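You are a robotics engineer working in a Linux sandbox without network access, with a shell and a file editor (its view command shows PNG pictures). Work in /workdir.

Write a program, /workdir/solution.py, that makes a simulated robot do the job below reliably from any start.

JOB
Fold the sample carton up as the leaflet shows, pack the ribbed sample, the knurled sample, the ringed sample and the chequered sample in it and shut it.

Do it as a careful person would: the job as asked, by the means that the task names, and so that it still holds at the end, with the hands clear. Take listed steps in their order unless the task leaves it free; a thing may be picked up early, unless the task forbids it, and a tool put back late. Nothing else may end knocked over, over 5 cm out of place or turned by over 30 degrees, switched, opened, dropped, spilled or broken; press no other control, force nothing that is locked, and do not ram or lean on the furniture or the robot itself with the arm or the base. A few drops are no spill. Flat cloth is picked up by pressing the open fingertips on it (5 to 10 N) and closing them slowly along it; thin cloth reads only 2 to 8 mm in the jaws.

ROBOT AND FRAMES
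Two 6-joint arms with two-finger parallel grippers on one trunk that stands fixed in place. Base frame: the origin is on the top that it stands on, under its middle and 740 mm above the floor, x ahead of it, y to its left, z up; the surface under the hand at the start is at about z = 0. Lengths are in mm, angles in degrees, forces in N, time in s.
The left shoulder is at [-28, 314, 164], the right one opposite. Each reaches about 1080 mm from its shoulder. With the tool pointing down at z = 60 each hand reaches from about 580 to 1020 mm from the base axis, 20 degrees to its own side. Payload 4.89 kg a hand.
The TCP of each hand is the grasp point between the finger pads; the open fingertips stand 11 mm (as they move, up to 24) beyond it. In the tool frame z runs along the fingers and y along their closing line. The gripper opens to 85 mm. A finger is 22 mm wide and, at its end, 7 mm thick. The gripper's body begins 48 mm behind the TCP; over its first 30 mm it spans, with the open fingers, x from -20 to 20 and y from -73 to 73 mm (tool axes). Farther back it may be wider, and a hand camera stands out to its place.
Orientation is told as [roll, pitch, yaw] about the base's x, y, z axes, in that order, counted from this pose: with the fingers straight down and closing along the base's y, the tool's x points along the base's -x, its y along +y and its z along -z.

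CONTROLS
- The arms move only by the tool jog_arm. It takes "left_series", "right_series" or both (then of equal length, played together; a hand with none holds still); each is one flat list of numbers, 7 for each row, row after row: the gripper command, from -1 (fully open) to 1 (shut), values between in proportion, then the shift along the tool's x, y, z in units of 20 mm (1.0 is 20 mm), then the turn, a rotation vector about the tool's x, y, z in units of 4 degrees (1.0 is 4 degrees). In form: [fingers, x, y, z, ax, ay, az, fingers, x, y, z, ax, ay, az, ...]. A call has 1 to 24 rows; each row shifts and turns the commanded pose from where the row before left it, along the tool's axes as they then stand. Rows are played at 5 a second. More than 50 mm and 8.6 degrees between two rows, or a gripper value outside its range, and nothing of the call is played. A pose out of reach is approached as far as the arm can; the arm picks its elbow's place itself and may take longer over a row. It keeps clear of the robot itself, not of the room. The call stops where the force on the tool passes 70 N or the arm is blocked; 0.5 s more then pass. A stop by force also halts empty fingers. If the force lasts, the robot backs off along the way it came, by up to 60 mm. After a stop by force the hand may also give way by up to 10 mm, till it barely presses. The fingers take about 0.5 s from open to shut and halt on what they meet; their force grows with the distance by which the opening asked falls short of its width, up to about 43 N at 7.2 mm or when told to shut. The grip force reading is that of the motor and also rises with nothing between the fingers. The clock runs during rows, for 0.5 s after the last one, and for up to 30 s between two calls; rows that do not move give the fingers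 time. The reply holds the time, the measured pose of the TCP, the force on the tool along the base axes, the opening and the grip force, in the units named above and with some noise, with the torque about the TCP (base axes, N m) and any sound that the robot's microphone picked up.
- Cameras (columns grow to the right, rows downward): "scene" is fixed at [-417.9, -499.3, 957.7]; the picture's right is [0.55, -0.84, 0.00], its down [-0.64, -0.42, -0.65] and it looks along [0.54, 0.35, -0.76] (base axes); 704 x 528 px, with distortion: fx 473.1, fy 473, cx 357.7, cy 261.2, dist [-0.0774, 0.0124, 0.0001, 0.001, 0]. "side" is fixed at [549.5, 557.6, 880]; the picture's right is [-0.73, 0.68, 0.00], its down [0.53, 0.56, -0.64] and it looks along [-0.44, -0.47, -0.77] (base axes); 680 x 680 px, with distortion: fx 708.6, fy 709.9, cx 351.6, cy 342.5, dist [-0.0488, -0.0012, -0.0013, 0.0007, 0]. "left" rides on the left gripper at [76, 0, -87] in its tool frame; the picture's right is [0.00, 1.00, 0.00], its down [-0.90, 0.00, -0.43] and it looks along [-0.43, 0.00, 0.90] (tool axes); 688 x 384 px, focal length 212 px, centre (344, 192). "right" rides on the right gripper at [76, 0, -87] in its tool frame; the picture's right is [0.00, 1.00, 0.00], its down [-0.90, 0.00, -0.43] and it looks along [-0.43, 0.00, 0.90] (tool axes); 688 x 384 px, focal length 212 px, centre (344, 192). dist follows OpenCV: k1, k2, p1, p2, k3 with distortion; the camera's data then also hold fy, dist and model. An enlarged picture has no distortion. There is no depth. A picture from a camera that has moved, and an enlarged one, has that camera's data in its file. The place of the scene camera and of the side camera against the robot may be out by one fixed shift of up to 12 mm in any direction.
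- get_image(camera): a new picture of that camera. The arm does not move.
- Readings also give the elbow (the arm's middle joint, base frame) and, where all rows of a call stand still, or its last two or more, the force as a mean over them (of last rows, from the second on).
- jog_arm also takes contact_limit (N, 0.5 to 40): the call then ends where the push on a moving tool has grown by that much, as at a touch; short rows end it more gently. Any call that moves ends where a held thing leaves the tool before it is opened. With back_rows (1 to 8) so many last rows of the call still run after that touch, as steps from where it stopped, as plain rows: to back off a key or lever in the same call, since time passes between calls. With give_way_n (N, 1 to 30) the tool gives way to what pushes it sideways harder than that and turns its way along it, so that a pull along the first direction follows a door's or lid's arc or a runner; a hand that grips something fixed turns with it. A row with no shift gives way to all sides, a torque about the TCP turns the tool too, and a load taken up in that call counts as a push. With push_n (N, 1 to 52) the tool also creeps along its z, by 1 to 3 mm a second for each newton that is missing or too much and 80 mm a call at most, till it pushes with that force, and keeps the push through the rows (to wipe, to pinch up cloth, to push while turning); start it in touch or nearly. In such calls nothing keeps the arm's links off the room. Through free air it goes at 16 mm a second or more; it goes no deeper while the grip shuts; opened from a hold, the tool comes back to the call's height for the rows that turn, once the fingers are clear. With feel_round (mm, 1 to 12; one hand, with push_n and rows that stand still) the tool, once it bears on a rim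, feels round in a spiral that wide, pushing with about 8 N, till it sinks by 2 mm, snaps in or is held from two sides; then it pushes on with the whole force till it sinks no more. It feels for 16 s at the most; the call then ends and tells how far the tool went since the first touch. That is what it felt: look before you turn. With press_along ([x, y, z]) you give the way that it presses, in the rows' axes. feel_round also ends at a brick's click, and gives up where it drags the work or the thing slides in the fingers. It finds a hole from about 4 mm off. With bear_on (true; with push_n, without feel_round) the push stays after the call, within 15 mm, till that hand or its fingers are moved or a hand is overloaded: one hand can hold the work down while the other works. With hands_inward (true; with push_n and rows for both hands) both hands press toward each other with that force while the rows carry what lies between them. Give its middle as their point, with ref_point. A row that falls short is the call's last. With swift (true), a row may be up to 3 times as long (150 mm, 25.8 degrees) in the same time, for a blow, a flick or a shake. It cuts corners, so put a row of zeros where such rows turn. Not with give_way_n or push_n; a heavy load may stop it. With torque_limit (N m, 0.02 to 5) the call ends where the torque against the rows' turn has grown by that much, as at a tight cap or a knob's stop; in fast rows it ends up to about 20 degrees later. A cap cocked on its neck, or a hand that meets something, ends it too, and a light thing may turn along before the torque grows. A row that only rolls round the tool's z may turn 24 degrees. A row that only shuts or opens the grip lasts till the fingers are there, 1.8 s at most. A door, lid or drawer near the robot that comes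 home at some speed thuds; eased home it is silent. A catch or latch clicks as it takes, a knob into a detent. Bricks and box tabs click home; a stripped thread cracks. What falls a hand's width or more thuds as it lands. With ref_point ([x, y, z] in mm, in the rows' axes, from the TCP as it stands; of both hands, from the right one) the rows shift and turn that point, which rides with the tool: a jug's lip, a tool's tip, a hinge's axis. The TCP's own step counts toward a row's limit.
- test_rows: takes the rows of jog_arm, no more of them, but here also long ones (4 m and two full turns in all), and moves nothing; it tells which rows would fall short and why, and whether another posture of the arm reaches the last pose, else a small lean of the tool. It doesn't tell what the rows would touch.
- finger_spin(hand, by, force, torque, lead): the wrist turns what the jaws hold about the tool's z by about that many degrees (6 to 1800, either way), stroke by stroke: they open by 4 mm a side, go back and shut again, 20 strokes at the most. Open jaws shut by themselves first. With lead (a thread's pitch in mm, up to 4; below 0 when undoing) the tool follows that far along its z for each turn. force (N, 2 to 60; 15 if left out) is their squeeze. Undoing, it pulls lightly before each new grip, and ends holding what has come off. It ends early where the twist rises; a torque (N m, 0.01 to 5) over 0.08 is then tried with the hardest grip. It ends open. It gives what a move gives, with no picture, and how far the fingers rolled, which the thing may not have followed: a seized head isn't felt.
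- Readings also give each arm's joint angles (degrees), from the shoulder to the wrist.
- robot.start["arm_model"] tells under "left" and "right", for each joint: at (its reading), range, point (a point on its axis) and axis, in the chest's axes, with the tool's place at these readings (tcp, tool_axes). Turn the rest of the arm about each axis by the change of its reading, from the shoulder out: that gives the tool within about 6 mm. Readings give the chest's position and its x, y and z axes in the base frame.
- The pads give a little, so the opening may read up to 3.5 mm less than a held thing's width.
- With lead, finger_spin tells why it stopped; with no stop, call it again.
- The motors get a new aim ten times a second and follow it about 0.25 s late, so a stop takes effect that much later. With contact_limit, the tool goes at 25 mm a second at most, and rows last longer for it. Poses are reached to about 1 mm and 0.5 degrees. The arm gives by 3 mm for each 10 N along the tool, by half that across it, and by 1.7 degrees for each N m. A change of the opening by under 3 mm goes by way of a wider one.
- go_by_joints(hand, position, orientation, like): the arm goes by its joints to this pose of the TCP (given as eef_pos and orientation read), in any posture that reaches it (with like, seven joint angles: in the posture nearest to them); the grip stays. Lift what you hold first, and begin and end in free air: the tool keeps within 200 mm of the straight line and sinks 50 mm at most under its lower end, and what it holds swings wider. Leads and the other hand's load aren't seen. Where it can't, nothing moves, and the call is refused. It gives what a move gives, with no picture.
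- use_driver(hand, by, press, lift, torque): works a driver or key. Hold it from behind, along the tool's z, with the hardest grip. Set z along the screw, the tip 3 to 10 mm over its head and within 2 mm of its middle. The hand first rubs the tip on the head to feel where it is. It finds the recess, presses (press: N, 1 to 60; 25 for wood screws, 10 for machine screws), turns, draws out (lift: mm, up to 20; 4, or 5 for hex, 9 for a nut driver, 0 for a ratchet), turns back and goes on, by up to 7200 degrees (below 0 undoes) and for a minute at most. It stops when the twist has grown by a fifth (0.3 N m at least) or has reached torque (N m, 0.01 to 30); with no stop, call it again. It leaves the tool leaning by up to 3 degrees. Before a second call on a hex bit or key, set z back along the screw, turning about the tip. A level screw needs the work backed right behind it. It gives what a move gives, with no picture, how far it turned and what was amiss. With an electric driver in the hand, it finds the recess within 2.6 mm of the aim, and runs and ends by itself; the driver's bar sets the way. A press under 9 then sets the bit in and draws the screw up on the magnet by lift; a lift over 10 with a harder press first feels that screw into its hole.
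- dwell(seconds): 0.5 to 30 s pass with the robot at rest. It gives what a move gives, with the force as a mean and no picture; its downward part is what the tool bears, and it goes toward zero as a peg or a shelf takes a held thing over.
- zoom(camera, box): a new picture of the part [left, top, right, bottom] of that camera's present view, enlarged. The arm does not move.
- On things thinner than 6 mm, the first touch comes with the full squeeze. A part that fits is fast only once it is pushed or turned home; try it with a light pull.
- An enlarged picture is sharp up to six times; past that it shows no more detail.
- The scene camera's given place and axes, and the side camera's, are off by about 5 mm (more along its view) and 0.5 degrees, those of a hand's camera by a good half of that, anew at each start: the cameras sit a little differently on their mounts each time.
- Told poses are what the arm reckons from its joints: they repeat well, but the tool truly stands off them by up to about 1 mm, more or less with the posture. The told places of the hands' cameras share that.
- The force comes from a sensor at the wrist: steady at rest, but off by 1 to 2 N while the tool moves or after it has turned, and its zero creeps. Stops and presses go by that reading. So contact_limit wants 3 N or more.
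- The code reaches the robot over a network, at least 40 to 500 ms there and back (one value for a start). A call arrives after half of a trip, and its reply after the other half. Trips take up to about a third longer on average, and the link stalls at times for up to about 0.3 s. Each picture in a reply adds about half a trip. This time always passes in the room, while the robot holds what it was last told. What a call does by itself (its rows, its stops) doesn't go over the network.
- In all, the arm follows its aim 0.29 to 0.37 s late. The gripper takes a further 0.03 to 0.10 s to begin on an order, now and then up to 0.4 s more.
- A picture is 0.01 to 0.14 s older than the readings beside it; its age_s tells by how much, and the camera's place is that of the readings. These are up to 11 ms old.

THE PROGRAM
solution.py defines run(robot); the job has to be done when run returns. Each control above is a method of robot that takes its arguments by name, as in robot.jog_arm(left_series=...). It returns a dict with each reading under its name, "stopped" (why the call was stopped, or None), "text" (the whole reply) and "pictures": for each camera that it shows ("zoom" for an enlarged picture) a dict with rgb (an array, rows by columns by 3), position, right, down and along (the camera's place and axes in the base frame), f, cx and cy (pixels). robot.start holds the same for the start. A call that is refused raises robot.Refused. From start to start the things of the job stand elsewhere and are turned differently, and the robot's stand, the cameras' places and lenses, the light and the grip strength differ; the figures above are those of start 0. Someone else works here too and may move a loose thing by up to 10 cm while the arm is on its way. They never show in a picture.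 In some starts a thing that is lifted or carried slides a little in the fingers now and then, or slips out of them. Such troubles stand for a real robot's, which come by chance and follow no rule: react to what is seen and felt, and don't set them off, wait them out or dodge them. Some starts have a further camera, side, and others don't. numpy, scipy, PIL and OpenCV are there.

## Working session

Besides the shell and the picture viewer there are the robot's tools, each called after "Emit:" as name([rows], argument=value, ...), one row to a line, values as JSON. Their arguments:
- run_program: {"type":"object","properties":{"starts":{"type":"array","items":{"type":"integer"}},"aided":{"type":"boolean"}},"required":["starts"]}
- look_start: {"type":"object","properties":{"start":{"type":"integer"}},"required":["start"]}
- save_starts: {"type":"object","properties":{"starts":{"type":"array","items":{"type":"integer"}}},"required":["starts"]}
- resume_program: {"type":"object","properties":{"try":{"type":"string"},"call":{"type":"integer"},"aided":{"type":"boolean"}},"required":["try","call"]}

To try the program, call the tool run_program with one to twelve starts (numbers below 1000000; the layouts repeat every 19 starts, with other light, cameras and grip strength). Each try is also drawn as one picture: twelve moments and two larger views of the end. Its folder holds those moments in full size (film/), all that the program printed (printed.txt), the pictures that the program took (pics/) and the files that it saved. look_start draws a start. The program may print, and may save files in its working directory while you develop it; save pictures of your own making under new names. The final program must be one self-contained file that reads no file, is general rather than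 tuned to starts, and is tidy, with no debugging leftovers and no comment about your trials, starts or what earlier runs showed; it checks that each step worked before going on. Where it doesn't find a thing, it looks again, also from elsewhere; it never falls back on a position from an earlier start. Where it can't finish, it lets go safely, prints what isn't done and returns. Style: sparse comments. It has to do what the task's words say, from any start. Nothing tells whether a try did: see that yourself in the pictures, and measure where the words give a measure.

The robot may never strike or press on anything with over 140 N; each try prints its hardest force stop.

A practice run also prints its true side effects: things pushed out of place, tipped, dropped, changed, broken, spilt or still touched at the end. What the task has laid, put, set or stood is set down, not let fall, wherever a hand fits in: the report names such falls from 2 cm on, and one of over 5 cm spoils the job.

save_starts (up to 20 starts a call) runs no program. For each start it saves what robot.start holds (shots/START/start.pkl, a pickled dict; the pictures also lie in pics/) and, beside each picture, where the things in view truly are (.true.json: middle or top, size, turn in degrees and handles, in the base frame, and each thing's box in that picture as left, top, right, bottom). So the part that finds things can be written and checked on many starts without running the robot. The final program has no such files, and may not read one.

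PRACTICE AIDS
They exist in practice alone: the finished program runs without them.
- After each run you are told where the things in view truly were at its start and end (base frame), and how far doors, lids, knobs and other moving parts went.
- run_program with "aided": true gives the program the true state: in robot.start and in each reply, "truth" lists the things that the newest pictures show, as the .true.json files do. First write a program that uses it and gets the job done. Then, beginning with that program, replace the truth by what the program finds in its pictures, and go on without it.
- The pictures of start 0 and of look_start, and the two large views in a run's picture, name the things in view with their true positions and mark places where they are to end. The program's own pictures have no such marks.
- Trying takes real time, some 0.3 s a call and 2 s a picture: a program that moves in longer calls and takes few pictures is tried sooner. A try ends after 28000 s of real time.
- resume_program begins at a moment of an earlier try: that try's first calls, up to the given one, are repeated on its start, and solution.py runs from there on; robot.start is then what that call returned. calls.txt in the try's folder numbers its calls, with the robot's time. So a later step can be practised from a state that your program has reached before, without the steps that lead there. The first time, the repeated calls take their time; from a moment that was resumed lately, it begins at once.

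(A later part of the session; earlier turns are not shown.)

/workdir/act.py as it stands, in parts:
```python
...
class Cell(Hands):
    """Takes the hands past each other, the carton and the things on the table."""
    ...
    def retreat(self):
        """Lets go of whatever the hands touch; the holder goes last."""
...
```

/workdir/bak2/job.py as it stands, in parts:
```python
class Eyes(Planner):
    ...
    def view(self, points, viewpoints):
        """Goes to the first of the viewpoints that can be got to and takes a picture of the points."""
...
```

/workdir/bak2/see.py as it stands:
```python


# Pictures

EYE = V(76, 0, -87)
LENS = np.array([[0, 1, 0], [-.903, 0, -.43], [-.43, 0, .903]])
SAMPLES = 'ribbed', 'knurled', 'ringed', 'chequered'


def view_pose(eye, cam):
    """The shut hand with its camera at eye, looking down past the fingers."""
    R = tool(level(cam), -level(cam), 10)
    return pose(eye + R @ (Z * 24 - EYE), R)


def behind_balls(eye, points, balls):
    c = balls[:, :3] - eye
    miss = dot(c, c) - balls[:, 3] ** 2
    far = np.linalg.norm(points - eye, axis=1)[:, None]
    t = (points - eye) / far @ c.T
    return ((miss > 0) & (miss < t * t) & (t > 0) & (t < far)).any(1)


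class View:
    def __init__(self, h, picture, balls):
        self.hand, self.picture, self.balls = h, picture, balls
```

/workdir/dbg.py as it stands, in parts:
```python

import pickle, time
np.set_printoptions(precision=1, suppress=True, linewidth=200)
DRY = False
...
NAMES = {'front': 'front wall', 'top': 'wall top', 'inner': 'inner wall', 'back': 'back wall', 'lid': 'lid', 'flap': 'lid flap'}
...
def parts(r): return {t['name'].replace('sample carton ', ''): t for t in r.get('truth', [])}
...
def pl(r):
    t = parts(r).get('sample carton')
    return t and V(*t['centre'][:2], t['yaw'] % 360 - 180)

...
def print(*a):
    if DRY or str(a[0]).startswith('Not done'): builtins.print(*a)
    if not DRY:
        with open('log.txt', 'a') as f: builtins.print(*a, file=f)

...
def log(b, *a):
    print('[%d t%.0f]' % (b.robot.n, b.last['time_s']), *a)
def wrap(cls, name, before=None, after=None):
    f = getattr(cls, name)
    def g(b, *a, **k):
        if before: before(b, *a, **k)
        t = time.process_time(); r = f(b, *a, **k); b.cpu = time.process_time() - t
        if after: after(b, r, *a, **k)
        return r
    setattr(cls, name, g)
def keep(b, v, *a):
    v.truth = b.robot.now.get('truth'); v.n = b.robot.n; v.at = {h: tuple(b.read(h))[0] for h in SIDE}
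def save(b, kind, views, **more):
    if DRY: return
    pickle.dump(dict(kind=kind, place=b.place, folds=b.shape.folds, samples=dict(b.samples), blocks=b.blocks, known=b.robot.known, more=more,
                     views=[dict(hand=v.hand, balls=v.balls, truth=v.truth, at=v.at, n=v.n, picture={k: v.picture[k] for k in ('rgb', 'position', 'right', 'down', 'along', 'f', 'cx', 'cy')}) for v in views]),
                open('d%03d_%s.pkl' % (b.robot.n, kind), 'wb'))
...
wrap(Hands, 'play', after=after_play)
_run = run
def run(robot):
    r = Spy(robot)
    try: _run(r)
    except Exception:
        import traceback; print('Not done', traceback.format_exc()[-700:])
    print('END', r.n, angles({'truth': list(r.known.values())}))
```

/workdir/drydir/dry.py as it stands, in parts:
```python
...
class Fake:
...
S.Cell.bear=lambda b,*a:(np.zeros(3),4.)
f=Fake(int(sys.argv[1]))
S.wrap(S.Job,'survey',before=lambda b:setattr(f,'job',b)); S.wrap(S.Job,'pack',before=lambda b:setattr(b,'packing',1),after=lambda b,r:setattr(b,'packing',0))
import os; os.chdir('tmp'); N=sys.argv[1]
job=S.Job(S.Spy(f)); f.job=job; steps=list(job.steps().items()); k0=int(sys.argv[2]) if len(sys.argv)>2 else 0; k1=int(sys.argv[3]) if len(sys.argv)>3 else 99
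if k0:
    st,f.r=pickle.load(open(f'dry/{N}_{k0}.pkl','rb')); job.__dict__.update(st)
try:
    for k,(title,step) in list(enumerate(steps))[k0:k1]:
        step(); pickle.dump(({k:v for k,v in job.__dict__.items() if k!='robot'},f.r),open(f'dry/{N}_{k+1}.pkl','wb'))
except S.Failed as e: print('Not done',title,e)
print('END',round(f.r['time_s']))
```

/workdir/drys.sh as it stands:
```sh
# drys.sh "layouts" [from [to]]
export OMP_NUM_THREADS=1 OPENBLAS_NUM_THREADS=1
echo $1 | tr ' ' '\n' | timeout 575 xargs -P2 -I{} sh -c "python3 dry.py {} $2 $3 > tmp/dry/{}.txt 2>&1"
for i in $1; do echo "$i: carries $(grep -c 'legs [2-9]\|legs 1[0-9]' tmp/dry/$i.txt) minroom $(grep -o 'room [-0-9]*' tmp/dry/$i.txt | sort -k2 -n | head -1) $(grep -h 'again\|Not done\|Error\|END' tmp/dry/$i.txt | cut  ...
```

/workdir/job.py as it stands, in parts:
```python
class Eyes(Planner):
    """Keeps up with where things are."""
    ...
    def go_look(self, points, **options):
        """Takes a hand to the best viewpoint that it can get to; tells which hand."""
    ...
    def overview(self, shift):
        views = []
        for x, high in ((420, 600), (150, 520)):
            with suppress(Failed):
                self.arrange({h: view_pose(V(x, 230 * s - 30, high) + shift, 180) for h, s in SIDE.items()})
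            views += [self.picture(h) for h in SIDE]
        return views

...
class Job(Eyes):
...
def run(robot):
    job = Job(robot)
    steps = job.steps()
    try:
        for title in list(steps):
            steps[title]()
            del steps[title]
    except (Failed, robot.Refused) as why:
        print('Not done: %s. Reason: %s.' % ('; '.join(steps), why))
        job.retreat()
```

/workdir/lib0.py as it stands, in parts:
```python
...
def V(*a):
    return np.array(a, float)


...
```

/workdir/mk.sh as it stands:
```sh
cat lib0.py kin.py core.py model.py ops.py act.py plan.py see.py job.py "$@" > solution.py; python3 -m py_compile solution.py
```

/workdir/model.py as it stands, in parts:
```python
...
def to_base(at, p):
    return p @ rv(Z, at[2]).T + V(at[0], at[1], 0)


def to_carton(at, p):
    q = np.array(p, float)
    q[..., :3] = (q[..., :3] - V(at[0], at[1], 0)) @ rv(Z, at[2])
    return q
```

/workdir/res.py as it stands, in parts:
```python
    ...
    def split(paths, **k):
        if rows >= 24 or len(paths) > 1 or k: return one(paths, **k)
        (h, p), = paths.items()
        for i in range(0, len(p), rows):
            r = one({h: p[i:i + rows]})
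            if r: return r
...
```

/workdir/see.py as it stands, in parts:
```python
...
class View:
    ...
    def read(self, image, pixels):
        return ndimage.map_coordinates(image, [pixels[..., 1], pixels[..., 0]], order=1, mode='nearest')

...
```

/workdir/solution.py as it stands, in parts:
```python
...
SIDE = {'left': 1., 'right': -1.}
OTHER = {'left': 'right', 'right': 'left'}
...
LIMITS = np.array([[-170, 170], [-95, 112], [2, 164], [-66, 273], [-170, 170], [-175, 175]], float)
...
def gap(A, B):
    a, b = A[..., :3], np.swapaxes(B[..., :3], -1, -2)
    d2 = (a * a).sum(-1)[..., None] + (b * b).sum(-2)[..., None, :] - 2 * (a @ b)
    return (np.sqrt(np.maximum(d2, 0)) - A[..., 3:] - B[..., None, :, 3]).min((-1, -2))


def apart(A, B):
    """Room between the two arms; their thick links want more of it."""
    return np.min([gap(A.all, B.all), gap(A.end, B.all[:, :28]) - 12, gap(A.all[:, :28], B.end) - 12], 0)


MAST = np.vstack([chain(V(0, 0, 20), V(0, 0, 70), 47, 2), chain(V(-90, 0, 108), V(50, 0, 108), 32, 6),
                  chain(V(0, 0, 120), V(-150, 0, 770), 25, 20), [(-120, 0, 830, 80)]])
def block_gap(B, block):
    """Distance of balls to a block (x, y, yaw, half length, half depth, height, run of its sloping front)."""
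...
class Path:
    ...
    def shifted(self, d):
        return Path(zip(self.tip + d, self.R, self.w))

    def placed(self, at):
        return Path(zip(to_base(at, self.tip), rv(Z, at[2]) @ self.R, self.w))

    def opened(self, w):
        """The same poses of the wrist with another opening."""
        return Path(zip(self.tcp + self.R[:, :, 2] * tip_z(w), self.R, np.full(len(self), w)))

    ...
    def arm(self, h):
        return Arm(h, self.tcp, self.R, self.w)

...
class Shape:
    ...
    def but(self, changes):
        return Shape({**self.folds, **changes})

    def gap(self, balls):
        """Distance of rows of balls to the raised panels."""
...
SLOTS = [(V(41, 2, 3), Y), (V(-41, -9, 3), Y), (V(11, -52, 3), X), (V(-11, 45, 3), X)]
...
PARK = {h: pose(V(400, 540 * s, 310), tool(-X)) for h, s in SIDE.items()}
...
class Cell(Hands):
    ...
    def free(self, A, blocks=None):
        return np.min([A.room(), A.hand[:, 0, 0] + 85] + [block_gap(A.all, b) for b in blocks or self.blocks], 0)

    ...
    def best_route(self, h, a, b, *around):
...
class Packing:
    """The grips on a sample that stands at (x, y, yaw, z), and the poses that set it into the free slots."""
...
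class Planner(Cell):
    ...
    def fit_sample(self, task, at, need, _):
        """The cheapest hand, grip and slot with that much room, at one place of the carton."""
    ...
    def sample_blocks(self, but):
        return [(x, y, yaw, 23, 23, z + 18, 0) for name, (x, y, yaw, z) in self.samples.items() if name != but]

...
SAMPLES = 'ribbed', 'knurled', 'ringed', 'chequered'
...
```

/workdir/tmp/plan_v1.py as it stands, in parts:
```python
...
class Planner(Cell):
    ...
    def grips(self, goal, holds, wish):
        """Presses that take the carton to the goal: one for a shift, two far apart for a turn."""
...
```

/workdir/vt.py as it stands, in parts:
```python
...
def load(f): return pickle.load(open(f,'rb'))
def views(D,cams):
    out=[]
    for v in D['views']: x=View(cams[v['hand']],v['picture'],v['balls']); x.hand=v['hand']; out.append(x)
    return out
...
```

```bash
cd /workdir; cat see.py; cat res.py mkres.py vt.py
```

```text
# Pictures

EYE = V(76, 0, -87)
LENS = np.array([[0, 1, 0], [-.903, 0, -.43], [-.43, 0, .903]])
OVERVIEWS = 0 * Z, V(-70, -110, 40), V(40, 100, -40), V(-40, 0, 90)
TABLE = np.mgrid[0:380:10, -550:380:10, 0:1].reshape(3, -1).T
SAMPLES = 'ribbed', 'knurled', 'ringed', 'chequered'
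THICK = {'board': 7, **dict.fromkeys(SAMPLES, 16.5)}
# From -1 (unlike) to 1 (like), by the logarithms of warmth, greenness and brightness against those of the table.
CUES = {'card': lambda w, g, l: (w - .11) / .09,
        'paper': lambda w, g, l: np.minimum(np.minimum((-.07 - w) / .05, (w + .3) / .05), (l + .7) / .2),
        'board': lambda w, g, l: np.minimum(np.minimum((-.13 - w) / .1, (w + .6) / .1), (-.15 - l) / .2),
        'ribbed': lambda w, g, l: (-.19 - g) / .16,
        'knurled': lambda w, g, l: np.minimum((g - .085) / .07, (w - .2) / .15),
        'ringed': lambda w, g, l: (-.45 - w) / .25,
        'chequered': lambda w, g, l: np.minimum(np.minimum((-.05 - w) / .07, (w + .21) / .05), (l + .8) / .35)}


def view_pose(eye, cam):
    """The shut hand with its camera at eye, looking down past the fingers."""
    R = tool(level(cam), -level(cam), 10)
    return pose(eye + R @ (Z * 24 - EYE), R)


def behind_balls(eye, points, balls):
    c = balls[:, :3] - eye
    miss = dot(c, c) - balls[:, 3] ** 2
    far = np.linalg.norm(points - eye, axis=1)[:, None]
    t = (points - eye) / far @ c.T
    return ((miss > 0) & (miss < t * t) & (t > 0) & (t < far)).any(1)


def rim_of(outline, step):
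    """Points along a level outline, and the way out at each."""
    corners, rim = np.c_[outline, np.zeros(len(outline))], []
    for a, b in zip(corners, np.roll(corners, 1, 0)):
        out, n = unit(np.cross(b - a, Z)), max(1, round(np.linalg.norm(b - a) / step))
        out *= np.sign(out @ (a - corners.mean(0)))
        rim += [(a + (b - a) * (k + .5) / n, out) for k in range(n)]
    return np.array(rim)


def card_edges():
    rims = [rim_of(panel[3], 4) for panel in PANELS.values()]
    sides = [rim_of(panel[3], 999)[np.minimum(np.arange(8), len(panel[3]) - 1)] for panel in PANELS.values()]
    bounds = np.array([np.c_[s[:, 1, :2], -dot(s[:, 0], s[:, 1])].T for s in sides])
    return np.repeat(np.arange(len(rims)), [len(r) for r in rims]), np.vstack(rims), bounds


EDGE_PANEL, EDGES, BOUNDS = card_edges()


class Camera:
    """What is learnt of a hand's camera: how it sits off its told pose, and how it shows the table's colour."""

    def __init__(self):
        self.error, self.table = np.zeros(6), V(.2, .02, 4.85)


class View:
    def __init__(self, camera, picture, balls):
        self.camera, self.picture, self.balls, self.cues = camera, picture, balls, {}
        r, g, b = np.log(cv2.GaussianBlur(picture['rgb'].astype(np.float32), (0, 0), .8) + 4).transpose(2, 0, 1)
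        self.maps = np.stack([r - b, g - (r + b) / 2, (r + g + b) / 3])
        self.f, self.centre, self.size = picture['f'], V(picture['cx'], picture['cy']), V(*r.shape[::-1])
        self.told = V(*picture['position']), np.array([picture[k] for k in ('right', 'down', 'along')], float)
        pixels = np.mgrid[:r.shape[0] // 4, :r.shape[1] // 4][::-1].transpose(1, 2, 0) * 4 + 1.5
        hidden = behind_balls(self.told[0], self.told[0] + unit(self.rays(pixels.reshape(-1, 2))) * 1500, balls)
        clear = cv2.erode(np.uint8(~hidden).reshape(pixels.shape[:2]), np.ones((3, 3)))
        self.clear = cv2.resize(clear, r.shape[::-1], interpolation=cv2.INTER_NEAREST).astype(np.float32)
        self.clear[[0, -1]] = self.clear[:, [0, -1]] = 0

    @property
    def pose(self):
        (eye, axes), error = self.told, self.camera.error
        return eye + error[:3] @ axes, cv2.Rodrigues(np.radians(error[3:]))[0] @ axes

    def rays(self, pixels):
        return np.c_[(pixels - self.centre) / self.f, np.ones(len(pixels))] @ self.pose[1]

    def project(self, points):
        eye, axes = self.pose
        p = (points - eye) @ axes.T
        return p[..., :2] / np.maximum(p[..., 2:], .01) * self.f + self.centre

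    def read(self, image, pixels):
        return ndimage.map_coordinates(image, [pixels[..., 1], pixels[..., 0]], order=1, mode='nearest')

    def sees(self, points):
        return self.read(self.clear, self.project(points)) > .99

    def colours(self, points):
        return np.stack([self.read(m, self.project(points[self.sees(points)])) for m in self.maps], 1)

    def cue(self, name):
        if name not in self.cues:
            self.cues[name] = np.float32(np.clip(CUES[name](*self.maps - self.camera.table[:, None, None]), -1, 1))
        return self.cues[name]

    def contrast(self, name, rim, reach, spots, yaw):
        """For a rim laid at each of the spots: the summed fall of a cue across it, and how much of it is in view."""
        eye, axes = self.pose
        reach += 1.6 * eye[2] / self.f
        p, out = to_base((0, 0, yaw), rim).transpose(1, 0, 2)
        p = p - Z * THICK.get(name, 0) * (dot(eye - spots.mean(0) - p, out) > 0)[:, None]
        probes = p + out * reach * V(-1, 1)[:, None, None]
        x, y, z = np.float32(axes @ (spots - eye).T)[:, :, None, None] + np.float32(probes @ axes.T).transpose(2, 0, 1)[:, None]
        scale, (width, height) = np.float32(self.f) / np.maximum(z, 1), self.size.astype(int)
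        i = np.clip(y * scale + np.float32(self.centre[1] + .5), 0, height - 1).astype(np.int32) * width
        i += np.clip(x * scale + np.float32(self.centre[0] + .5), 0, width - 1).astype(np.int32)
        like, seen = self.cue(name).take(i), self.clear.take(i).prod(1)
        return ((like[:, 0] - np.maximum(like[:, 1], -.6) + .4) / 2 * seen).sum(1), seen.sum(1)


def hunt(views, name, rim, near, span, turn, step, fine=1.):
    """The place (x, y, yaw), within span and turn of near, where a rim bounds a cue; None if it does so nowhere."""
    lever, least = np.linalg.norm(rim[:, 0, :2], axis=1).mean(), {'paper': .38, 'card': .45}.get(name, .52)

    def scan(middle, span, turn, step, rim):
        ticks = lambda half, gap: np.arange(-math.ceil(half / gap), math.ceil(half / gap) + 1) * gap
        spots = V(*middle[:2], 0) + np.array([(x, y, 0) for x in ticks(span[0], step) for y in ticks(span[1], step)])
        found = []
        for yaw in middle[2] + ticks(turn, math.degrees(step / lever)):
            total, seen = np.sum([v.contrast(name, rim, .7 * step, spots, yaw) for v in views], 0)
            gain = total - .85 * least * seen
            k = gain.argmax()
            found.append((gain[k], V(*spots[k, :2], yaw), total[k] > least * max(seen[k], .3 * len(rim))))
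        return sorted(found, key=lambda f: -f[0])

    found = scan(near, span, turn, step, rim[::1 + len(rim) // 70])[:5]
    while step > fine:
        step /= 2
        found = [scan(f[1], (2 * step,) * 2, math.degrees(2 * step / lever), step, rim)[0] for f in found]
        found = sorted(found, key=lambda f: -f[0])[:-2 if len(found) > 2 else 1]
    return found[0][1] if found[0][2] else None


def box_rim(length, width, z, step):
    return rim_of(mirrored([(length / 2, -width / 2), (length / 2, width / 2)]), step) + [Z * z, 0 * Z]


LEAFLET_RIM = box_rim(420, 301, 0, 20) @ rv(X, 61.6).T + [V(0, -25, 132.5), 0 * Z]
BOARD_RIM = box_rim(316, 90, 7, 12)


def sample_rim(floor):
    return box_rim(46, 46, floor + 16.5, 4)


def carton_rim(shape):
    """The edges that can part the carton from the table."""
    inner = ((EDGES[:, 0] + 6 * EDGES[:, 1])[:, :2] @ BOUNDS[:, :2] + BOUNDS[:, 2:]).max(2).min(0) < 0
    R, t = (a[EDGE_PANEL] for a in shape.frames(0 * Z))
    rim = EDGES @ R.transpose(0, 2, 1) + np.stack([t, 0 * t], 1)
    return (rim if shape.raised else rim[~inner])[::2]


class Outline:
    """The carton's edges that a view shows at a supposed place and shape, against the table or against other card."""

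    def __init__(self, view, place, shape):
        self.view, self.frames = view, shape.frames(place)
        R, t = self.frames
        eyes = ((view.pose[0] - t)[:, None] @ R)[:, 0]
        p, out, eye = EDGES[:, 0], EDGES[:, 1], eyes[EDGE_PANEL]
        face = Z * np.where((dot(eye - p, out) > 0) == (eye[:, 2] > 1.5), -1, 1)[:, None]
        self.panel, self.local = EDGE_PANEL, p + .8 * out + 1.5 * (Z + face)
        pixel, along, off = view.project(self.points(self.frames, np.stack([0 * p, np.cross(out, Z), out + face])))
        along, off = along - pixel, off - pixel
        normal = along[:, ::-1] * (1, -1) / (np.linalg.norm(along, axis=1)[:, None] + 1e-6)
        normal *= np.sign(dot(normal, off))[:, None]
        point = self.points(self.frames)
        depth = (point - view.pose[0]) @ view.pose[1][2]
        scale = view.f / np.maximum(depth, 1)
        beyond = self.depth(pixel + normal * (2 * scale[:, None] + 2), eyes)
        keep = (self.depth(pixel - normal * 1.5, eyes) > depth - 6) & (beyond > depth + 10)
        keep &= (np.linalg.norm(along, axis=1) > .4 * scale) & (view.read(view.clear, pixel) > .99)
        self.panel, self.local, self.pixel, self.normal, self.scale, self.outer = (
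            a[keep] for a in (self.panel, self.local, pixel, normal, scale, beyond == np.inf))
        apart = (self.pixel[:, None] - self.pixel) / self.scale[:, None, None]
        across, along = dot(apart, self.normal[:, None]), dot(apart, self.normal[:, None, ::-1] * (1, -1))
        self.share = 1 / (np.clip(1.5 - abs(across) / 2, 0, 1) * np.clip(1 - abs(along) / 4, 0, 1)).sum(1)

    def points(self, frames, shift=0):
        R, t = frames
        return (R[self.panel] @ (self.local + shift)[..., None])[..., 0] + t[self.panel]

    def depth(self, pixels, eyes):
        """The depth of the nearest panel at each pixel."""
        d = self.view.rays(pixels) @ self.frames[0]
        t = (1.5 - eyes[:, 2:]) / (d[..., 2] + 1e-9)
        uv = eyes[:, None, :2] + d[..., :2] * t[..., None]
        inside = (uv @ BOUNDS[:, :2] + BOUNDS[:, 2:]).max(2) < 1.2
        return np.where(inside & (t > 0), t, np.inf).min(0)

    def edges(self, reach):
        """For each edge point: the offset in pixels of the best edge within reach, and its strength from 0 to 1."""
        steps = np.arange(-reach - 1, reach + 2)
        pixels = self.pixel[:, None] + self.normal[:, None] * steps[:, None]
        along = (self.normal[:, ::-1] * (1.5, -1.5))[:, None]
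        warm, light = (np.mean([self.view.read(self.view.maps[k], pixels + along * s) for s in (-1, 0, 1)], 0) for k in (0, 2))
        fall = np.where(self.outer[:, None], (warm[:, :-2] - warm[:, 2:]) / .09, abs(light[:, :-2] - light[:, 2:]) / .16)
        fall *= self.view.read(self.view.clear, pixels[:, 1:-1])
        k = np.clip((np.minimum(fall, 1.5) + fall / 50 - abs(steps[1:-1]) / (3 * reach)).argmax(1), 1, 2 * reach - 1)
        a, b, c = (fall[np.arange(len(k)), k + i] for i in (-1, 0, 1))
        return k - reach + np.clip((c - a) / np.maximum(4 * b - 2 * a - 2 * c, 1e-3), -1, 1), np.clip(np.max([a, b, c], 0), 0, 1)

    def score(self, reach=2):
        """The evidence for the supposed carton: edges where they should be, and card all over its area."""
        covered = np.zeros(self.view.clear.shape, np.uint8)
        for R, t, panel in zip(*self.frames, PANELS.values()):
            corners = self.view.project(np.c_[panel[3], np.full(len(panel[3]), 1.5)] @ R.T + t)
            cv2.fillConvexPoly(covered, np.int32(np.clip(corners, -3000, 3000) * 8), 1, shift=3)
        area = (self.view.cue('card') * self.view.clear)[covered > 0].sum() * (330 / self.view.f) ** 2
        return (self.edges(reach)[1] - .45) @ self.share + area / 30


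def fit_carton(views, place, shape, creases, reaches, cameras=()):
    """Draws the model onto the edges in the views; the cameras' errors are fitted along with it."""
    if not views:
        raise Failed('the carton is not in view')

    def apply(x):
        for camera, error in zip(cameras, x[3 + len(creases):].reshape(-1, 6)):
            camera.error = error
        return x[:3], shape.but(dict(zip(creases, x[3:])))

    def offsets(x):
        at, bent = apply(x)
        frames = bent.frames(at)
        return np.concatenate([dot(o.view.project(o.points(frames)) - o.pixel, o.normal) for o in outlines])

    x = np.concatenate([place, [shape[name] for name in creases], *(camera.error for camera in cameras)])
    prior = np.r_[x[:3 + len(creases)], np.zeros(6 * len(cameras))]
    firm = V(20, 20, 10, *[6] * len(creases), *[1.5, 1.5, 1.5, .12, .12, .12] * len(cameras)) ** -2
    for reach in reaches:
        outlines = [Outline(view, *apply(x)) for view in views]
        miss, strength = np.hstack([o.edges(reach) for o in outlines])
        trust = np.concatenate([np.where(o.outer, 1, .3) * o.share for o in outlines]) * np.clip(2 * strength - .7, 0, 1)
        J = np.stack([offsets(x + d) for d in np.eye(len(x)) * .05], 1) / .05
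        d = 0 * x
        for tolerance in (reach, reach / 2, reach / 3, reach / 3):
            w = trust / (1 + ((miss - J @ d) / tolerance) ** 2) ** 2
            d = np.linalg.solve(J.T * w @ J + np.diag(firm), J.T @ (w * miss) + firm * (prior - x))
        x = x + d
    return apply(x)


# The ways that creases which bend together are found standing.
STANCES = {'front': [dict(front=a, top=b, inner=c) for a, b, c in ((0, 0, 0), (16, 7, 7), (45, 45, 60), (90, 80, 100))],
           'back': [dict(back=a, lid=0) for a in (0, 20, 38)],
           'lid': [dict(back=a, lid=b, flap=c) for a, b, c in ((50, 15, 55), (50, 35, 55), (70, 45, 55), (87, 72, 75), (88, 92, 87))]}
SWINGS = {'front': (-6, 100, 2.5), 'top': (-6, 100, 6), 'back': (-4, 100, 1), 'lid': (-15, 98, 1.5)}


def edges_found(views, place, shape, reach=2):
    """The share of the carton's edges that the views show where they should be, and the number of points tried."""
    outlines = [Outline(view, place, shape) for view in views]
    found = np.concatenate([o.edges(reach)[1] > .45 for o in outlines])
    share = np.concatenate([o.share for o in outlines])
    return found @ share / max(share.sum(), 1), share.sum()


def read_carton(view, place, shape, creases, fixed):
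    """The carton's place and shape in a view, with the given creases tried at all angles."""
    free = [name for name in PANELS if name in {*creases, *shape.folds} - {*fixed}]
    doubtful = [name for name in free if name in creases]
    settle = lambda place, shape, *reaches: fit_carton([view], place, shape, free, reaches)
    score = lambda guess: Outline(view, *guess).score()
    guesses = [shape] + [shape.but(stance) for name in doubtful for stance in STANCES.get(name, ())]
    place, shape = max((settle(place, guess, 18, 10, 5, 3) for guess in guesses), key=score)
    for name in doubtful:
        angles = [shape[name], *np.arange(*SWINGS.get(name, (-60 * (name[0] == 'ear'), 125, 4)))]
        shape = max((shape.but({name: a}) for a in angles), key=lambda s: score((place, s)) - abs(s[name] - shape[name]) / 20)
    return settle(place, shape, 5, 3, 2)


def carton_moved(views, place, shape):
    """Whether pictures from close by speak against the carton's supposed place."""
    found, tried = edges_found(views, place, shape, 4)
    if tried < 20:
        return False
    other, _ = fit_carton(views, place, shape, [], (24, 12, 6, 4))
    shift = np.linalg.norm(to_base(other, 80 * np.eye(3)) - to_base(place, 80 * np.eye(3)), axis=1).max()
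    return found < .45 or shift > 5 and edges_found(views, other, shape, 4)[0] > found + .12

def resumed(robot):
    lay, place, folds, samples, step, _ = RES[min(RES, key=lambda t: abs(t - robot.start['time_s']))]
    b = Job(Spy(robot)); b.blocks = LAYS[lay][1]; b.place = V(*place); b.shape = Shape(folds); b.samples = {k: V(*v) for k, v in samples.items()}
    for h in SIDE:
        if b.width(h) < 3.5: b.at[h] = b.read(h, 0.)
        if h not in robot.start['pictures']: robot.start['pictures'][h] = dict(f=212.2, cx=344., cy=192., rgb=np.zeros((384, 688, 3)))
    p = pl(robot.start)
    if p is not None: b.place = p
    return b, step
def trace(b, keys='fw wt iw', rows=24):
    """logs after every call; rows < 24 splits the paths"""
    play = b.play
    def one(paths, **k):
        r = play(paths, **k); a = ' '.join(x for x in angles(b.last).split() if x.split('=')[0] in keys.split()); p = pl(b.last)
        builtins.print(b.robot.n, *['%s %s F%s w%.1f' % (h[0], to_carton(b.place, b.read(h).tip[0]), (rv(Z, -b.place[2]) @ b.force(h)).round().astype(int), b.width(h)) for h in paths],
                       '' if p is None or abs(p - b.place).max() < 2 else 'MOVED %s' % to_carton((0, 0, b.place[2]), p - b.place), a, b.last.get('heard') or '', (r or '')[:60])
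        return r
    def split(paths, **k):
        if rows >= 24 or len(paths) > 1 or k: return one(paths, **k)
        (h, p), = paths.items()
        for i in range(0, len(p), rows):
            r = one({h: p[i:i + rows]})
            if r: return r
    b.play = split
def untrace(b): del b.play
import sys,pickle,re,glob,os
# mkres.py run start lookcall step  -> adds state to res_tab.py ; resume at lookcall-1
run,start,call,step=sys.argv[1:5]; call=int(call); D=f'runs/{run}_start{start}'
d=pickle.load(open(f'{D}/d{call:03d}_look.pkl','rb'))
t=[l.split()[1] for l in open(D+'/calls.txt') if l.split()[0]==str(call-1)][0]
extra=sys.argv[5] if len(sys.argv)>5 else '{}'
row=(int(start)%19,d['place'].tolist(),{**d['folds'],**eval(extra)},{k:v.tolist() for k,v in d['samples'].items()},int(step),f'{run}_start{start} call {call-1}')
open('res_tab.py','a').write(f'RES[{t}] = {row}\n'); print(row[-1],t,row[2])
"""offline vision helpers"""
import pickle,glob,sys,time,os,numpy as np,cv2
src=''.join(open(f'/workdir/{n}.py').read() for n in 'lib0 kin core model ops act plan see job'.split())
exec(compile(src,'all.py','exec'))
np.set_printoptions(precision=1,suppress=True,linewidth=200)
NAMES = {'front': 'front wall', 'top': 'wall top', 'inner': 'inner wall', 'back': 'back wall', 'lid': 'lid', 'flap': 'lid flap'}
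for s, c in ((1, 'left'), (-1, 'right')):
    NAMES['side', s] = c + ' side'; NAMES['wing', s] = c + ' lid wing'; NAMES['ear', s, 1] = c + ' front ear'; NAMES['ear', s, -1] = c + ' back ear'
SHORT={k:(''.join(w[0] for w in n.split()) if n!='lid' else n) for k,n in NAMES.items()}
RUNS=[d for d in sorted(glob.glob('/workdir/runs/0[6-9]*_start*'))+sorted(glob.glob('/workdir/runs/059_*')) if glob.glob(d+'/d*calib.pkl')]
def load(f): return pickle.load(open(f,'rb'))
def views(D,cams):
    out=[]
    for v in D['views']: x=View(cams[v['hand']],v['picture'],v['balls']); x.hand=v['hand']; out.append(x)
    return out
def truth(D):
    P={t['name'].replace('sample carton ',''):t for v in D['views'] for t in v['truth'] or []}; K={**D['known'],**P}; t=K['sample carton']
    return V(*t['centre'][:2],t['yaw']%360-180),{k:P[n]['now'] for k,n in NAMES.items() if n in P},{k:K[n]['now'] for k,n in NAMES.items() if n in K}
def draw(v,place,shape,text='',z=1):
    im=cv2.resize(np.ascontiguousarray(v.picture['rgb'][...,::-1]),None,fx=z,fy=z,interpolation=cv2.INTER_CUBIC); c=cv2.resize(v.clear,None,fx=z,fy=z)<.5; im[c]=im[c]*.6+(50,0,0)
    o=Outline(v,place,shape); st=o.edges(2)[1]
    for p,out,s in zip((o.pixel+.5)*z-.5,o.outer,st): cv2.circle(im,tuple(np.int32(p*8)),8,(0,0,255) if s<.45 else (0,255,0) if out else (255,255,0),-1,cv2.LINE_AA,3)
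    cv2.putText(im,text,(4,16),0,.5,(0,255,255),1,cv2.LINE_AA); return im
def sheet(g,cols,f=1):
    g=[cv2.resize(x,None,fx=f,fy=f,interpolation=cv2.INTER_AREA) for x in g]; g+=[0*g[0]]*(-len(g)%cols)
    cv2.imwrite('/workdir/tmp/v.png',np.vstack([np.hstack(g[i:i+cols]) for i in range(0,len(g),cols)]))
def table(cams,vs):
    for h,c in cams.items(): c.table=np.median(np.vstack([v.colours(TABLE) for v in vs if v.hand==h]),0)
```

```bash
cd /workdir; mkdir -p bak3; cp *.py bak3/
python3 - <<'E'
s=open('dbg.py').read()
s=s.replace("""def keep(b, v, *a):
    v.truth""","""def keep(b, v, h, *a):
    v.hand = h; v.truth""")
s=s.replace("known=b.robot.known, more=more,","known=b.robot.known, more=more, cams={h: (c.error, c.table) for h, c in b.cameras.items()}, latched=b.latched,")
s=s.replace("_run = run\n","""def short(k): return ''.join(w[0] for w in NAMES[k].split()) if k != 'lid' else k
def on_measure(b, r, view, guess):
    save(b, 'look', [view], creases=b.creases, guess=guess, result=(r[0], r[1], r[2].folds))
    found, place, shape = r; t = {'truth': view.truth or []}; p = pl(t); P = parts(t)
    bad = ' '.join('%s=%.0f/%.0f' % (short(k), shape[k], P[n]['now']) if n in P else '%s=%.0f' % (short(k), shape[k]) for k, n in NAMES.items()
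                   if k in b.creases or n in P and abs(P[n]['now'] - shape[k]) > 7)
    log(b, 'look', view.hand[0], '%.2f' % found, place, 'moved', (place - b.place).round(), 'err', None if p is None else place - p, bad, 'Fmax %.0f cpu %.0f' % (b.robot.fmax, b.cpu)); b.robot.fmax = 0
wrap(Eyes, 'measure', after=on_measure)
wrap(Eyes, 'take_stock', before=lambda b, views: b.place is None and save(b, 'stock', views), after=lambda b, r, views: log(b, 'stock', r, [np.round(x[:3]).tolist() for x in b.blocks], 'cpu %.0f' % b.cpu))
wrap(Eyes, 'calibrate', after=lambda b, r: log(b, 'calibrated', b.place, {h: c.error for h, c in b.cameras.items()}))
def on_sample(b, r, views, name, near, span):
    t = parts({'truth': views[0].truth or []}).get(name + ' sample'); s = b.samples.get(name)
    if span > 64 and len(views) == 1: save(b, 'spot', views, name=name, near=near, span=span)
    inside = t and b.place is not None and abs(to_carton(b.place, V(*t['centre']))[:2]).max() < 80
    if span > 64 or r or inside:
        log(b, '  sample', name, r, s if span > 64 or s is None else to_carton(b.place, s[[0, 1, 3]]), 'err', t and s is not None and V(*(s[:2] - t['centre'][:2]), (s[2] - t['yaw'] + 45) % 90 - 45, s[3] - t['foot_top_z'][0]))
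wrap(Eyes, 'find_sample', after=on_sample)
_moved = carton_moved
def carton_moved(views, place, shape):
    r = _moved(views, place, shape); p = pl({'truth': views[-1].truth or []})
    if r or p is not None and abs(p - place).max() > 4:
        print('   hover', views[-1].n, r, None if p is None else p - place); save(JOB[0], 'hover', views)
    return r
JOB = []
wrap(Eyes, '__init__', after=lambda b, *a: JOB.append(b))
_run = run
""")
open('dbg.py','w').write(s)
s=open('dry.py').read()
s=s.replace("f=Fake(int(sys.argv[1]))","""f=Fake(int(sys.argv[1]))
def survey(b):
    b.place = S.pl(b.robot.start); b.blocks = list(min(S.LAYS, key=lambda l: np.abs(S.V(*l[0]) - b.place).sum())[1])
    for n in S.SAMPLES: t = b.robot.known[n + ' sample']; b.samples[n] = S.V(*t['centre'][:2], t['yaw'], t['foot_top_z'][0])
    b.overview(0*S.Z); b.look()
def look(b): b.go_look(S.to_base(b.place, b.shape.rim))
_sd=S.Cell.set_down
def set_down(b):
    h=b.loaded; R=b.at[h].R[0]; b.samples[b.cur]=S.V(*b.at[h].tip[0,:2], np.degrees(np.arctan2(R[1,1],R[0,1])), 3); _sd(b)
S.Cell.set_down=set_down; S.wrap(S.Job,'pack_sample',before=lambda b,n:setattr(b,'cur',n))
S.Eyes.survey=survey; S.Eyes.look=look; S.Eyes.picture=lambda b,*a:None; S.Job.confirm=lambda b,*a:None; S.Eyes.find_sample=lambda b,*a:True""")
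open('dry.py','w').write(s)

s=open('job.py').read()
s=s.replace("""    except (Failed, robot.Refused) as why:
        print('Not done: %s. Reason: %s.' % ('; '.join(steps), why))
        job.retreat()""","""    except Exception as why:
        print('Not done: %s. Reason: %s.' % ('; '.join(steps), why))
        with suppress(Failed, robot.Refused):
            job.retreat()""")
open('job.py','w').write(s)
s=open('dbg.py').read()
s=s.replace("""    if DRY or str(a[0]).startswith('Not done'): builtins.print(*a)
""","""    if DRY or str(a[0]).startswith('Not done'): builtins.print(*a)
    if str(a[0]).startswith('Not done') and sys.exc_info()[0] not in (None, Failed): builtins.print(traceback.format_exc()[-700:])
""").replace("import pickle, time","import pickle, time, sys, traceback")
s=s.replace("""    try: _run(r)
    except Exception:
        import traceback; print('Not done', traceback.format_exc()[-700:])
""","    _run(r)\n")
open('dbg.py','w').write(s)
E
sh mk.sh dbg.py; sh drys.sh "7 1"; tail -22 tmp/dry/7.txt | cut -c1-150
```

```text
7: carries 9 minroom room 11  1 Trying again: the arms cannot get at the knurled| 1 Trying again: the arms cannot get at the ringed| 1 Trying again: the arms cannot get at the knurled| 1 Trying again: the arms cannot get at the ringed| 1 Trying again: the arms cannot get at the knurled| 1 Trying again: the arms cannot get at the ringed| 1 Trying again: the arms cannot get at the knurled| 1 Trying again: the arms cannot get at the ringed| 1 Trying again: the arms cannot get at the knurled| 1 Trying again: the arms cannot get at the ringed| 1 Trying again: the arms cannot get at the knurled| 1 Trying again: the arms cannot get at the ringed| 1 Not done pack the samples not all samples are in the carton| 1 END 736|
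1: carries 5 minroom room 12  1 Not done shut the lid the card does not stay folded| 1 END 929|
[193 t470] plan flap right [173.7 165.   -9. ] cost 15 room 26 legs 1 cpu 0
[208 t501] plan ('wing', -1) right [153.7  85.   -9. ] cost 0 room 24 legs 5 cpu 1
[217 t519] plan ('wing', -1) right [153.7  85.   -9. ] cost 0 room 24 legs 1 cpu 0
[234 t563] plan ('wing', 1) right [153.7  85.   -9. ] cost 0 room 11 legs 1 cpu 0
[248 t602] plan back right [193.7  85.   -9. ] cost 0 room 26 legs 3 cpu 0
[257 t615] plan back right [193.7  85.   -9. ] cost 0 room 26 legs 1 cpu 0
[270 t648] plan ribbed right [193.7  85.   -9. ] [-0.5  0.  -0.9] legs 1 cpu 0
Trying again: the arms cannot get at the knurled
Trying again: the arms cannot get at the ringed
[289 t681] plan chequered right [193.7  85.   -9. ] [-0.5  0.  -0.9] legs 1 cpu 2
Trying again: the arms cannot get at the knurled
Trying again: the arms cannot get at the ringed
Trying again: the arms cannot get at the knurled
Trying again: the arms cannot get at the ringed
Trying again: the arms cannot get at the knurled
Trying again: the arms cannot get at the ringed
Trying again: the arms cannot get at the knurled
Trying again: the arms cannot get at the ringed
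Trying again: the arms cannot get at the knurled
Trying again: the arms cannot get at the ringed
Not done pack the samples not all samples are in the carton
END 736
```

```bash
cd /workdir; python3 - <<'E'
s=open('dry.py').read()
s=s.replace("S.Eyes.survey=survey;","S.wrap(S.Job,'shut_lid',after=lambda b,*a:setattr(b,'shut',1))\n_l=look\ndef look(b):\n    if getattr(b,'shut',0): b.shape=b.shape.but(S.STANCES['lid'][-1])\n    _l(b)\nS.Eyes.survey=survey;")
open('dry.py','w').write(s)
E
cat > tmp/d7.py <<'E'
import sys,pickle,numpy as np
sys.path.insert(0,'/workdir')
from solution import *
import solution as S
S.DRY=True
st,r=pickle.load(open('/workdir/tmp/dry/7_8.pkl','rb'))
class R: start=r
b=Job.__new__(Job); b.__dict__.update(st)
print(b.place,b.samples,b.blocks)
for name in SAMPLES:
    task=Packing(name,b.samples[name],b.shape,SLOTS[:2])
    for h in SIDE:
        picks=task.grips.opened(64).placed(task.at); A=picks.arm(h); rest=PARK[OTHER[h]].arm(OTHER[h])
        print(name,h,'free',b.free(A,b.blocks[:1]).round())
        print('   close',np.min([block_gap(A.hand, x) for x in b.sample_blocks(name)],0).round())
        if h=='right':
            print('   self',gap(A.end,A.root).round(),'\n   mast',gap(A.all[:,7:],MAST).round(),'\n   q',np.minimum(A.q - LIMITS[:, 0], LIMITS[:, 1] - A.q).min(1).round())
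E
python3 tmp/d7.py
```

```text
[193.7  85.   -9. ] {'ribbed': array([ 242., -308.,   84.,    7.]), 'knurled': array([ 167., -296.,   79.,    7.]), 'ringed': array([  92., -284.,   83.,    7.]), 'chequered': array([  16., -273.,   79.,    7.])} [(385.0, 34.0, -100.0, 210.0, 96.5, 270.0, 146.0), (130.7, -290.5, -8.8, 158.0, 45.0, 25.0, 0.0)]
ribbed left free [ 14.  14.  14.  14. -30.  10.  12.   2.  12.   2. -30.  10. -48.  -3.  -5. -23.  -5. -23. -48.  -3.]
   close [39.  7. 39.  7. 42.  7. 31.  8. 31.  8. 42.  7. 43.  6. 28.  8. 28.  8. 43.  6.]
ribbed right free [-20. -20. -26. -20. -17.  19. -73. -41. -73. -41.   2.  19. -18.  22. -94. -72. -94. -72.  37.  25.]
   close [39.  7. 39.  7. 42.  7. 31.  8. 31.  8. 42.  7. 43.  6. 28.  8. 28.  8. 43.  6.]
   self [  5.   5.  -1.   5.  61.  44. -48. -16. -48. -16.  27.  44.  93.  86. -59. -47. -59. -47.  62.  86.] 
   mast [128. 128. 128. 128. 132. 180. 175.  10. 175.  10. 132. 180. 171. 188. 149. -71. 149. -71. 171. 188.] 
   q [ -4.   1.   1.   1.  -4.   7.  -6.  -0.  -6.  -0.  10.   7.  -4.  14. -23.   0. -23.   0.  19.  14.]
knurled left free [ 17.  17.  17.  17.  25.  41.  10. -14.  10. -14.  25.  41. -25.  42.  -1. -50.  -1. -50. -25.  42.]
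   close [40.  7. 40.  7. 32.  6. 32.  7. 32.  7. 32.  6. 27.  6. 28.  6. 28.  6. 27.  6.]
knurled right free [ -62.  -50.  -85.  -50.  -41.   -6.  -67. -200.  -60. -200.  -75.   -6.  -12.   44.  -98. -200.  -98. -200.  -44.   30.]
   close [40.  7. 40.  7. 32.  6. 32.  7. 32.  7. 32.  6. 27.  6. 28.  6. 28.  6. 27.  6.]
   self [-37. -25. -60. -25. -16.  19. -42. -91. -35. -91. -50.  19.  13.  71. -73. -83. -73. -83. -19.  55.] 
   mast [182. 182. 182. 182. 138. 183. 186. -94. 186. -94. 138. 206. 125. 171. 196. -91. 196. -91. 125. 183.] 
   q [ -1.  -1.  -1.  -1.  -2.   3.  -4.  -7.  -4.  -7.   3.   3.  -3.  11. -11.  -3. -11.  -3.   9.  11.]
ringed left free [ 17.  17.  17.  17.  19.  38.  15. -18.  15. -18.  19.  38.  25.  41.  10. -63.  10. -63.  25.  41.]
   close [40.  7. 40.  7. 32.  7. 32.  7. 32.  7. 32.  7. 28.  7. 27.  6. 27.  6. 28.  7.]
ringed right free [ -94.  -94.  -94.  -94.  -96.  -17.  -57. -200.  -57. -200.  -99.  -43.  -76.   23.  -78. -200.  -78. -200. -106.   -5.]
   close [40.  7. 40.  7. 32.  7. 32.  7. 32.  7. 32.  7. 28.  7. 27.  6. 27.  6. 28.  7.]
   self [-69. -69. -69. -69. -71.   8. -32. -97. -32. -97. -74. -18. -51.  48. -53. -83. -53. -83. -81.  20.] 
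   mast [183. 160. 183. 186. 185. 134. 175. 147. 175. 147. 185. 164. 152. 118. 166. -78. 166. -78. 152. 136.] 
   q [ -0.  -0.  -0.  -0.  -2.   2.  -4. -13.  -4. -13.   2.   2.  -3.  10.  -7. -10.  -7. -10.   4.  10.]
chequered left free [ 22.  22.  22.  22.  17.  44.  28. -14.  28. -14.  17.  44.  10.   5.   7. -60.   7. -60.  10.   5.]
   close [40.  8. 40.  8. 31.  7. 43.  8. 43.  8. 31.  7. 28.  7. 44.  9. 44.  9. 28.  7.]
chequered right free [ -61.  -72.  -61.  -88. -120.  -26.  -39. -200.  -39. -200. -120.  -58. -118.   13.   -3. -200.   -3. -200. -118.  -17.]
   close [40.  8. 40.  8. 31.  7. 43.  8. 43.  8. 31.  7. 28.  7. 44.  9. 44.  9. 28.  7.]
   self [-36. -47. -36. -63. -95.  -1. -14. -76. -14. -76. -95. -33. -93.  38.  22. -63.  22. -63. -93.   8.] 
   mast [155. 140. 155. 171. 162. 110. 150. 203. 150. 175. 162. 141. 169.  87. 146. 212. 146. 210. 169.  91.] 
   q [ -1.  -1.  -1.  -1.  -2.   4.  -1. -17.  -1. -17.  -2.   4.  -3.   7.   4. -36.   4. -36.   2.  12.]
```

```bash
cd /workdir; sh mk.sh dbg.py; cat > tmp/d7.py <<'E'
import sys,pickle,numpy as np
sys.path.insert(0,'/workdir')
from solution import *
import solution as S
S.DRY=True
st,r=pickle.load(open('/workdir/tmp/dry/7_8.pkl','rb'))
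b=Job.__new__(Job); b.__dict__.update(st)
at=b.place
for name in SAMPLES[1:3]:
  for slots in ([SLOTS[0]],[SLOTS[1]],[SLOTS[2]],[SLOTS[3]]):
    task=Packing(name,b.samples[name],b.shape,slots)
    for h in SIDE:
        b.fit_sample(task,at,0,0)
        rest=PARK[OTHER[h]].arm(OTHER[h]); B=task.puts.opened(54).placed(at).arm(h)
        room=np.minimum(task.picks[h][1][:,None],np.minimum(b.free(B),apart(B,rest)))
        ij=np.argwhere(task.pairs&(room>=4))
        out=[]
        for i,j in ij[:5]:
            a, c = task.grips[i].placed(task.at).shifted(Z * 62), task.puts[j].placed(at).shifted(Z * 75)
            out.append((int(i),int(j),round(room[i,j]),round(b.best_route(h, a, c, PARK[OTHER[h]], at, True)[0]), round(b.best_route(h, PARK[h], a, PARK[OTHER[h]], at)[0])))
        print(name,slots[0][0],h,len(ij),out)
    print('  pairs',task.pairs.any(0)*1, 'picks',task.picks['right'][1].round(), task.picks['left'][1].round())
E
python3 tmp/d7.py
```

```text
knurled [41.  2.  3.] left 0 []
knurled [41.  2.  3.] right 0 []
  pairs [1 1 1 1 1 1 1 1 1 1] picks [ -62.  -50.  -85.  -50.  -41.   -6.  -67. -200.  -60. -200.  -75.   -6.  -12. -102.  -98. -200.  -98. -200.  -44. -102.] [-106. -106. -106. -106.  -85.  -88. -100.  -98. -100.  -98.  -83.  -92.  -74. -102.  -82.  -87.  -87.  -91.  -94. -102.]
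knurled [-41.  -9.   3.] left 0 []
knurled [-41.  -9.   3.] right 0 []
  pairs [1 1 1 1 1 1 1 1 1 1] picks [ -62.  -50.  -85.  -50.  -41.   -6.  -67. -200.  -60. -200.  -75.   -6.  -12. -102.  -98. -200.  -98. -200.  -44. -102.] [-106. -106. -106. -106.  -85.  -88. -100.  -98. -100.  -98.  -83.  -92.  -74. -102.  -82.  -87.  -87.  -91.  -94. -102.]
knurled [ 11. -52.   3.] left 0 []
knurled [ 11. -52.   3.] right 0 []
  pairs [1 1 1 1 1 1 0 1 1 0] picks [ -62.  -50.  -85.  -50.  -41.   -6.  -67. -200.  -60. -200.  -75.   -6.  -12. -102.  -98. -200.  -98. -200.  -44. -102.] [-106. -106. -106. -106.  -85.  -88. -100.  -98. -100.  -98.  -83.  -92.  -74. -102.  -82.  -87.  -87.  -91.  -94. -102.]
knurled [-11.  45.   3.] left 0 []
knurled [-11.  45.   3.] right 0 []
  pairs [1 1 1 1 1 1 1 0 0 1] picks [ -62.  -50.  -85.  -50.  -41.   -6.  -67. -200.  -60. -200.  -75.   -6.  -12. -102.  -98. -200.  -98. -200.  -44. -102.] [-106. -106. -106. -106.  -85.  -88. -100.  -98. -100.  -98.  -83.  -92.  -74. -102.  -82.  -87.  -87.  -91.  -94. -102.]
ringed [41.  2.  3.] left 0 []
ringed [41.  2.  3.] right 0 []
  pairs [1 1 1 1 1 1 1 1 1 1] picks [ -94.  -94.  -94.  -94.  -96.  -17.  -57. -200.  -57. -200.  -99.  -43.  -76. -103.  -78. -200.  -78. -200. -106. -103.] [ -94.  -94.  -94.  -94. -102.  -50.  -46.  -83.  -78.  -83. -102.  -64. -106. -103.  -23. -104.  -47. -104. -106. -103.]
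ringed [-41.  -9.   3.] left 0 []
ringed [-41.  -9.   3.] right 0 []
  pairs [1 1 1 1 1 1 1 1 1 1] picks [ -94.  -94.  -94.  -94.  -96.  -17.  -57. -200.  -57. -200.  -99.  -43.  -76. -103.  -78. -200.  -78. -200. -106. -103.] [ -94.  -94.  -94.  -94. -102.  -50.  -46.  -83.  -78.  -83. -102.  -64. -106. -103.  -23. -104.  -47. -104. -106. -103.]
ringed [ 11. -52.   3.] left 0 []
ringed [ 11. -52.   3.] right 0 []
  pairs [1 1 1 1 1 1 0 1 1 0] picks [ -94.  -94.  -94.  -94.  -96.  -17.  -57. -200.  -57. -200.  -99.  -43.  -76. -103.  -78. -200.  -78. -200. -106. -103.] [ -94.  -94.  -94.  -94. -102.  -50.  -46.  -83.  -78.  -83. -102.  -64. -106. -103.  -23. -104.  -47. -104. -106. -103.]
ringed [-11.  45.   3.] left 0 []
ringed [-11.  45.   3.] right 0 []
  pairs [1 1 1 1 1 1 1 0 0 1] picks [ -94.  -94.  -94.  -94.  -96.  -17.  -57. -200.  -57. -200.  -99.  -43.  -76. -103.  -78. -200.  -78. -200. -106. -103.] [ -94.  -94.  -94.  -94. -102.  -50.  -46.  -83.  -78.  -83. -102.  -64. -106. -103.  -23. -104.  -47. -104. -106. -103.]
```

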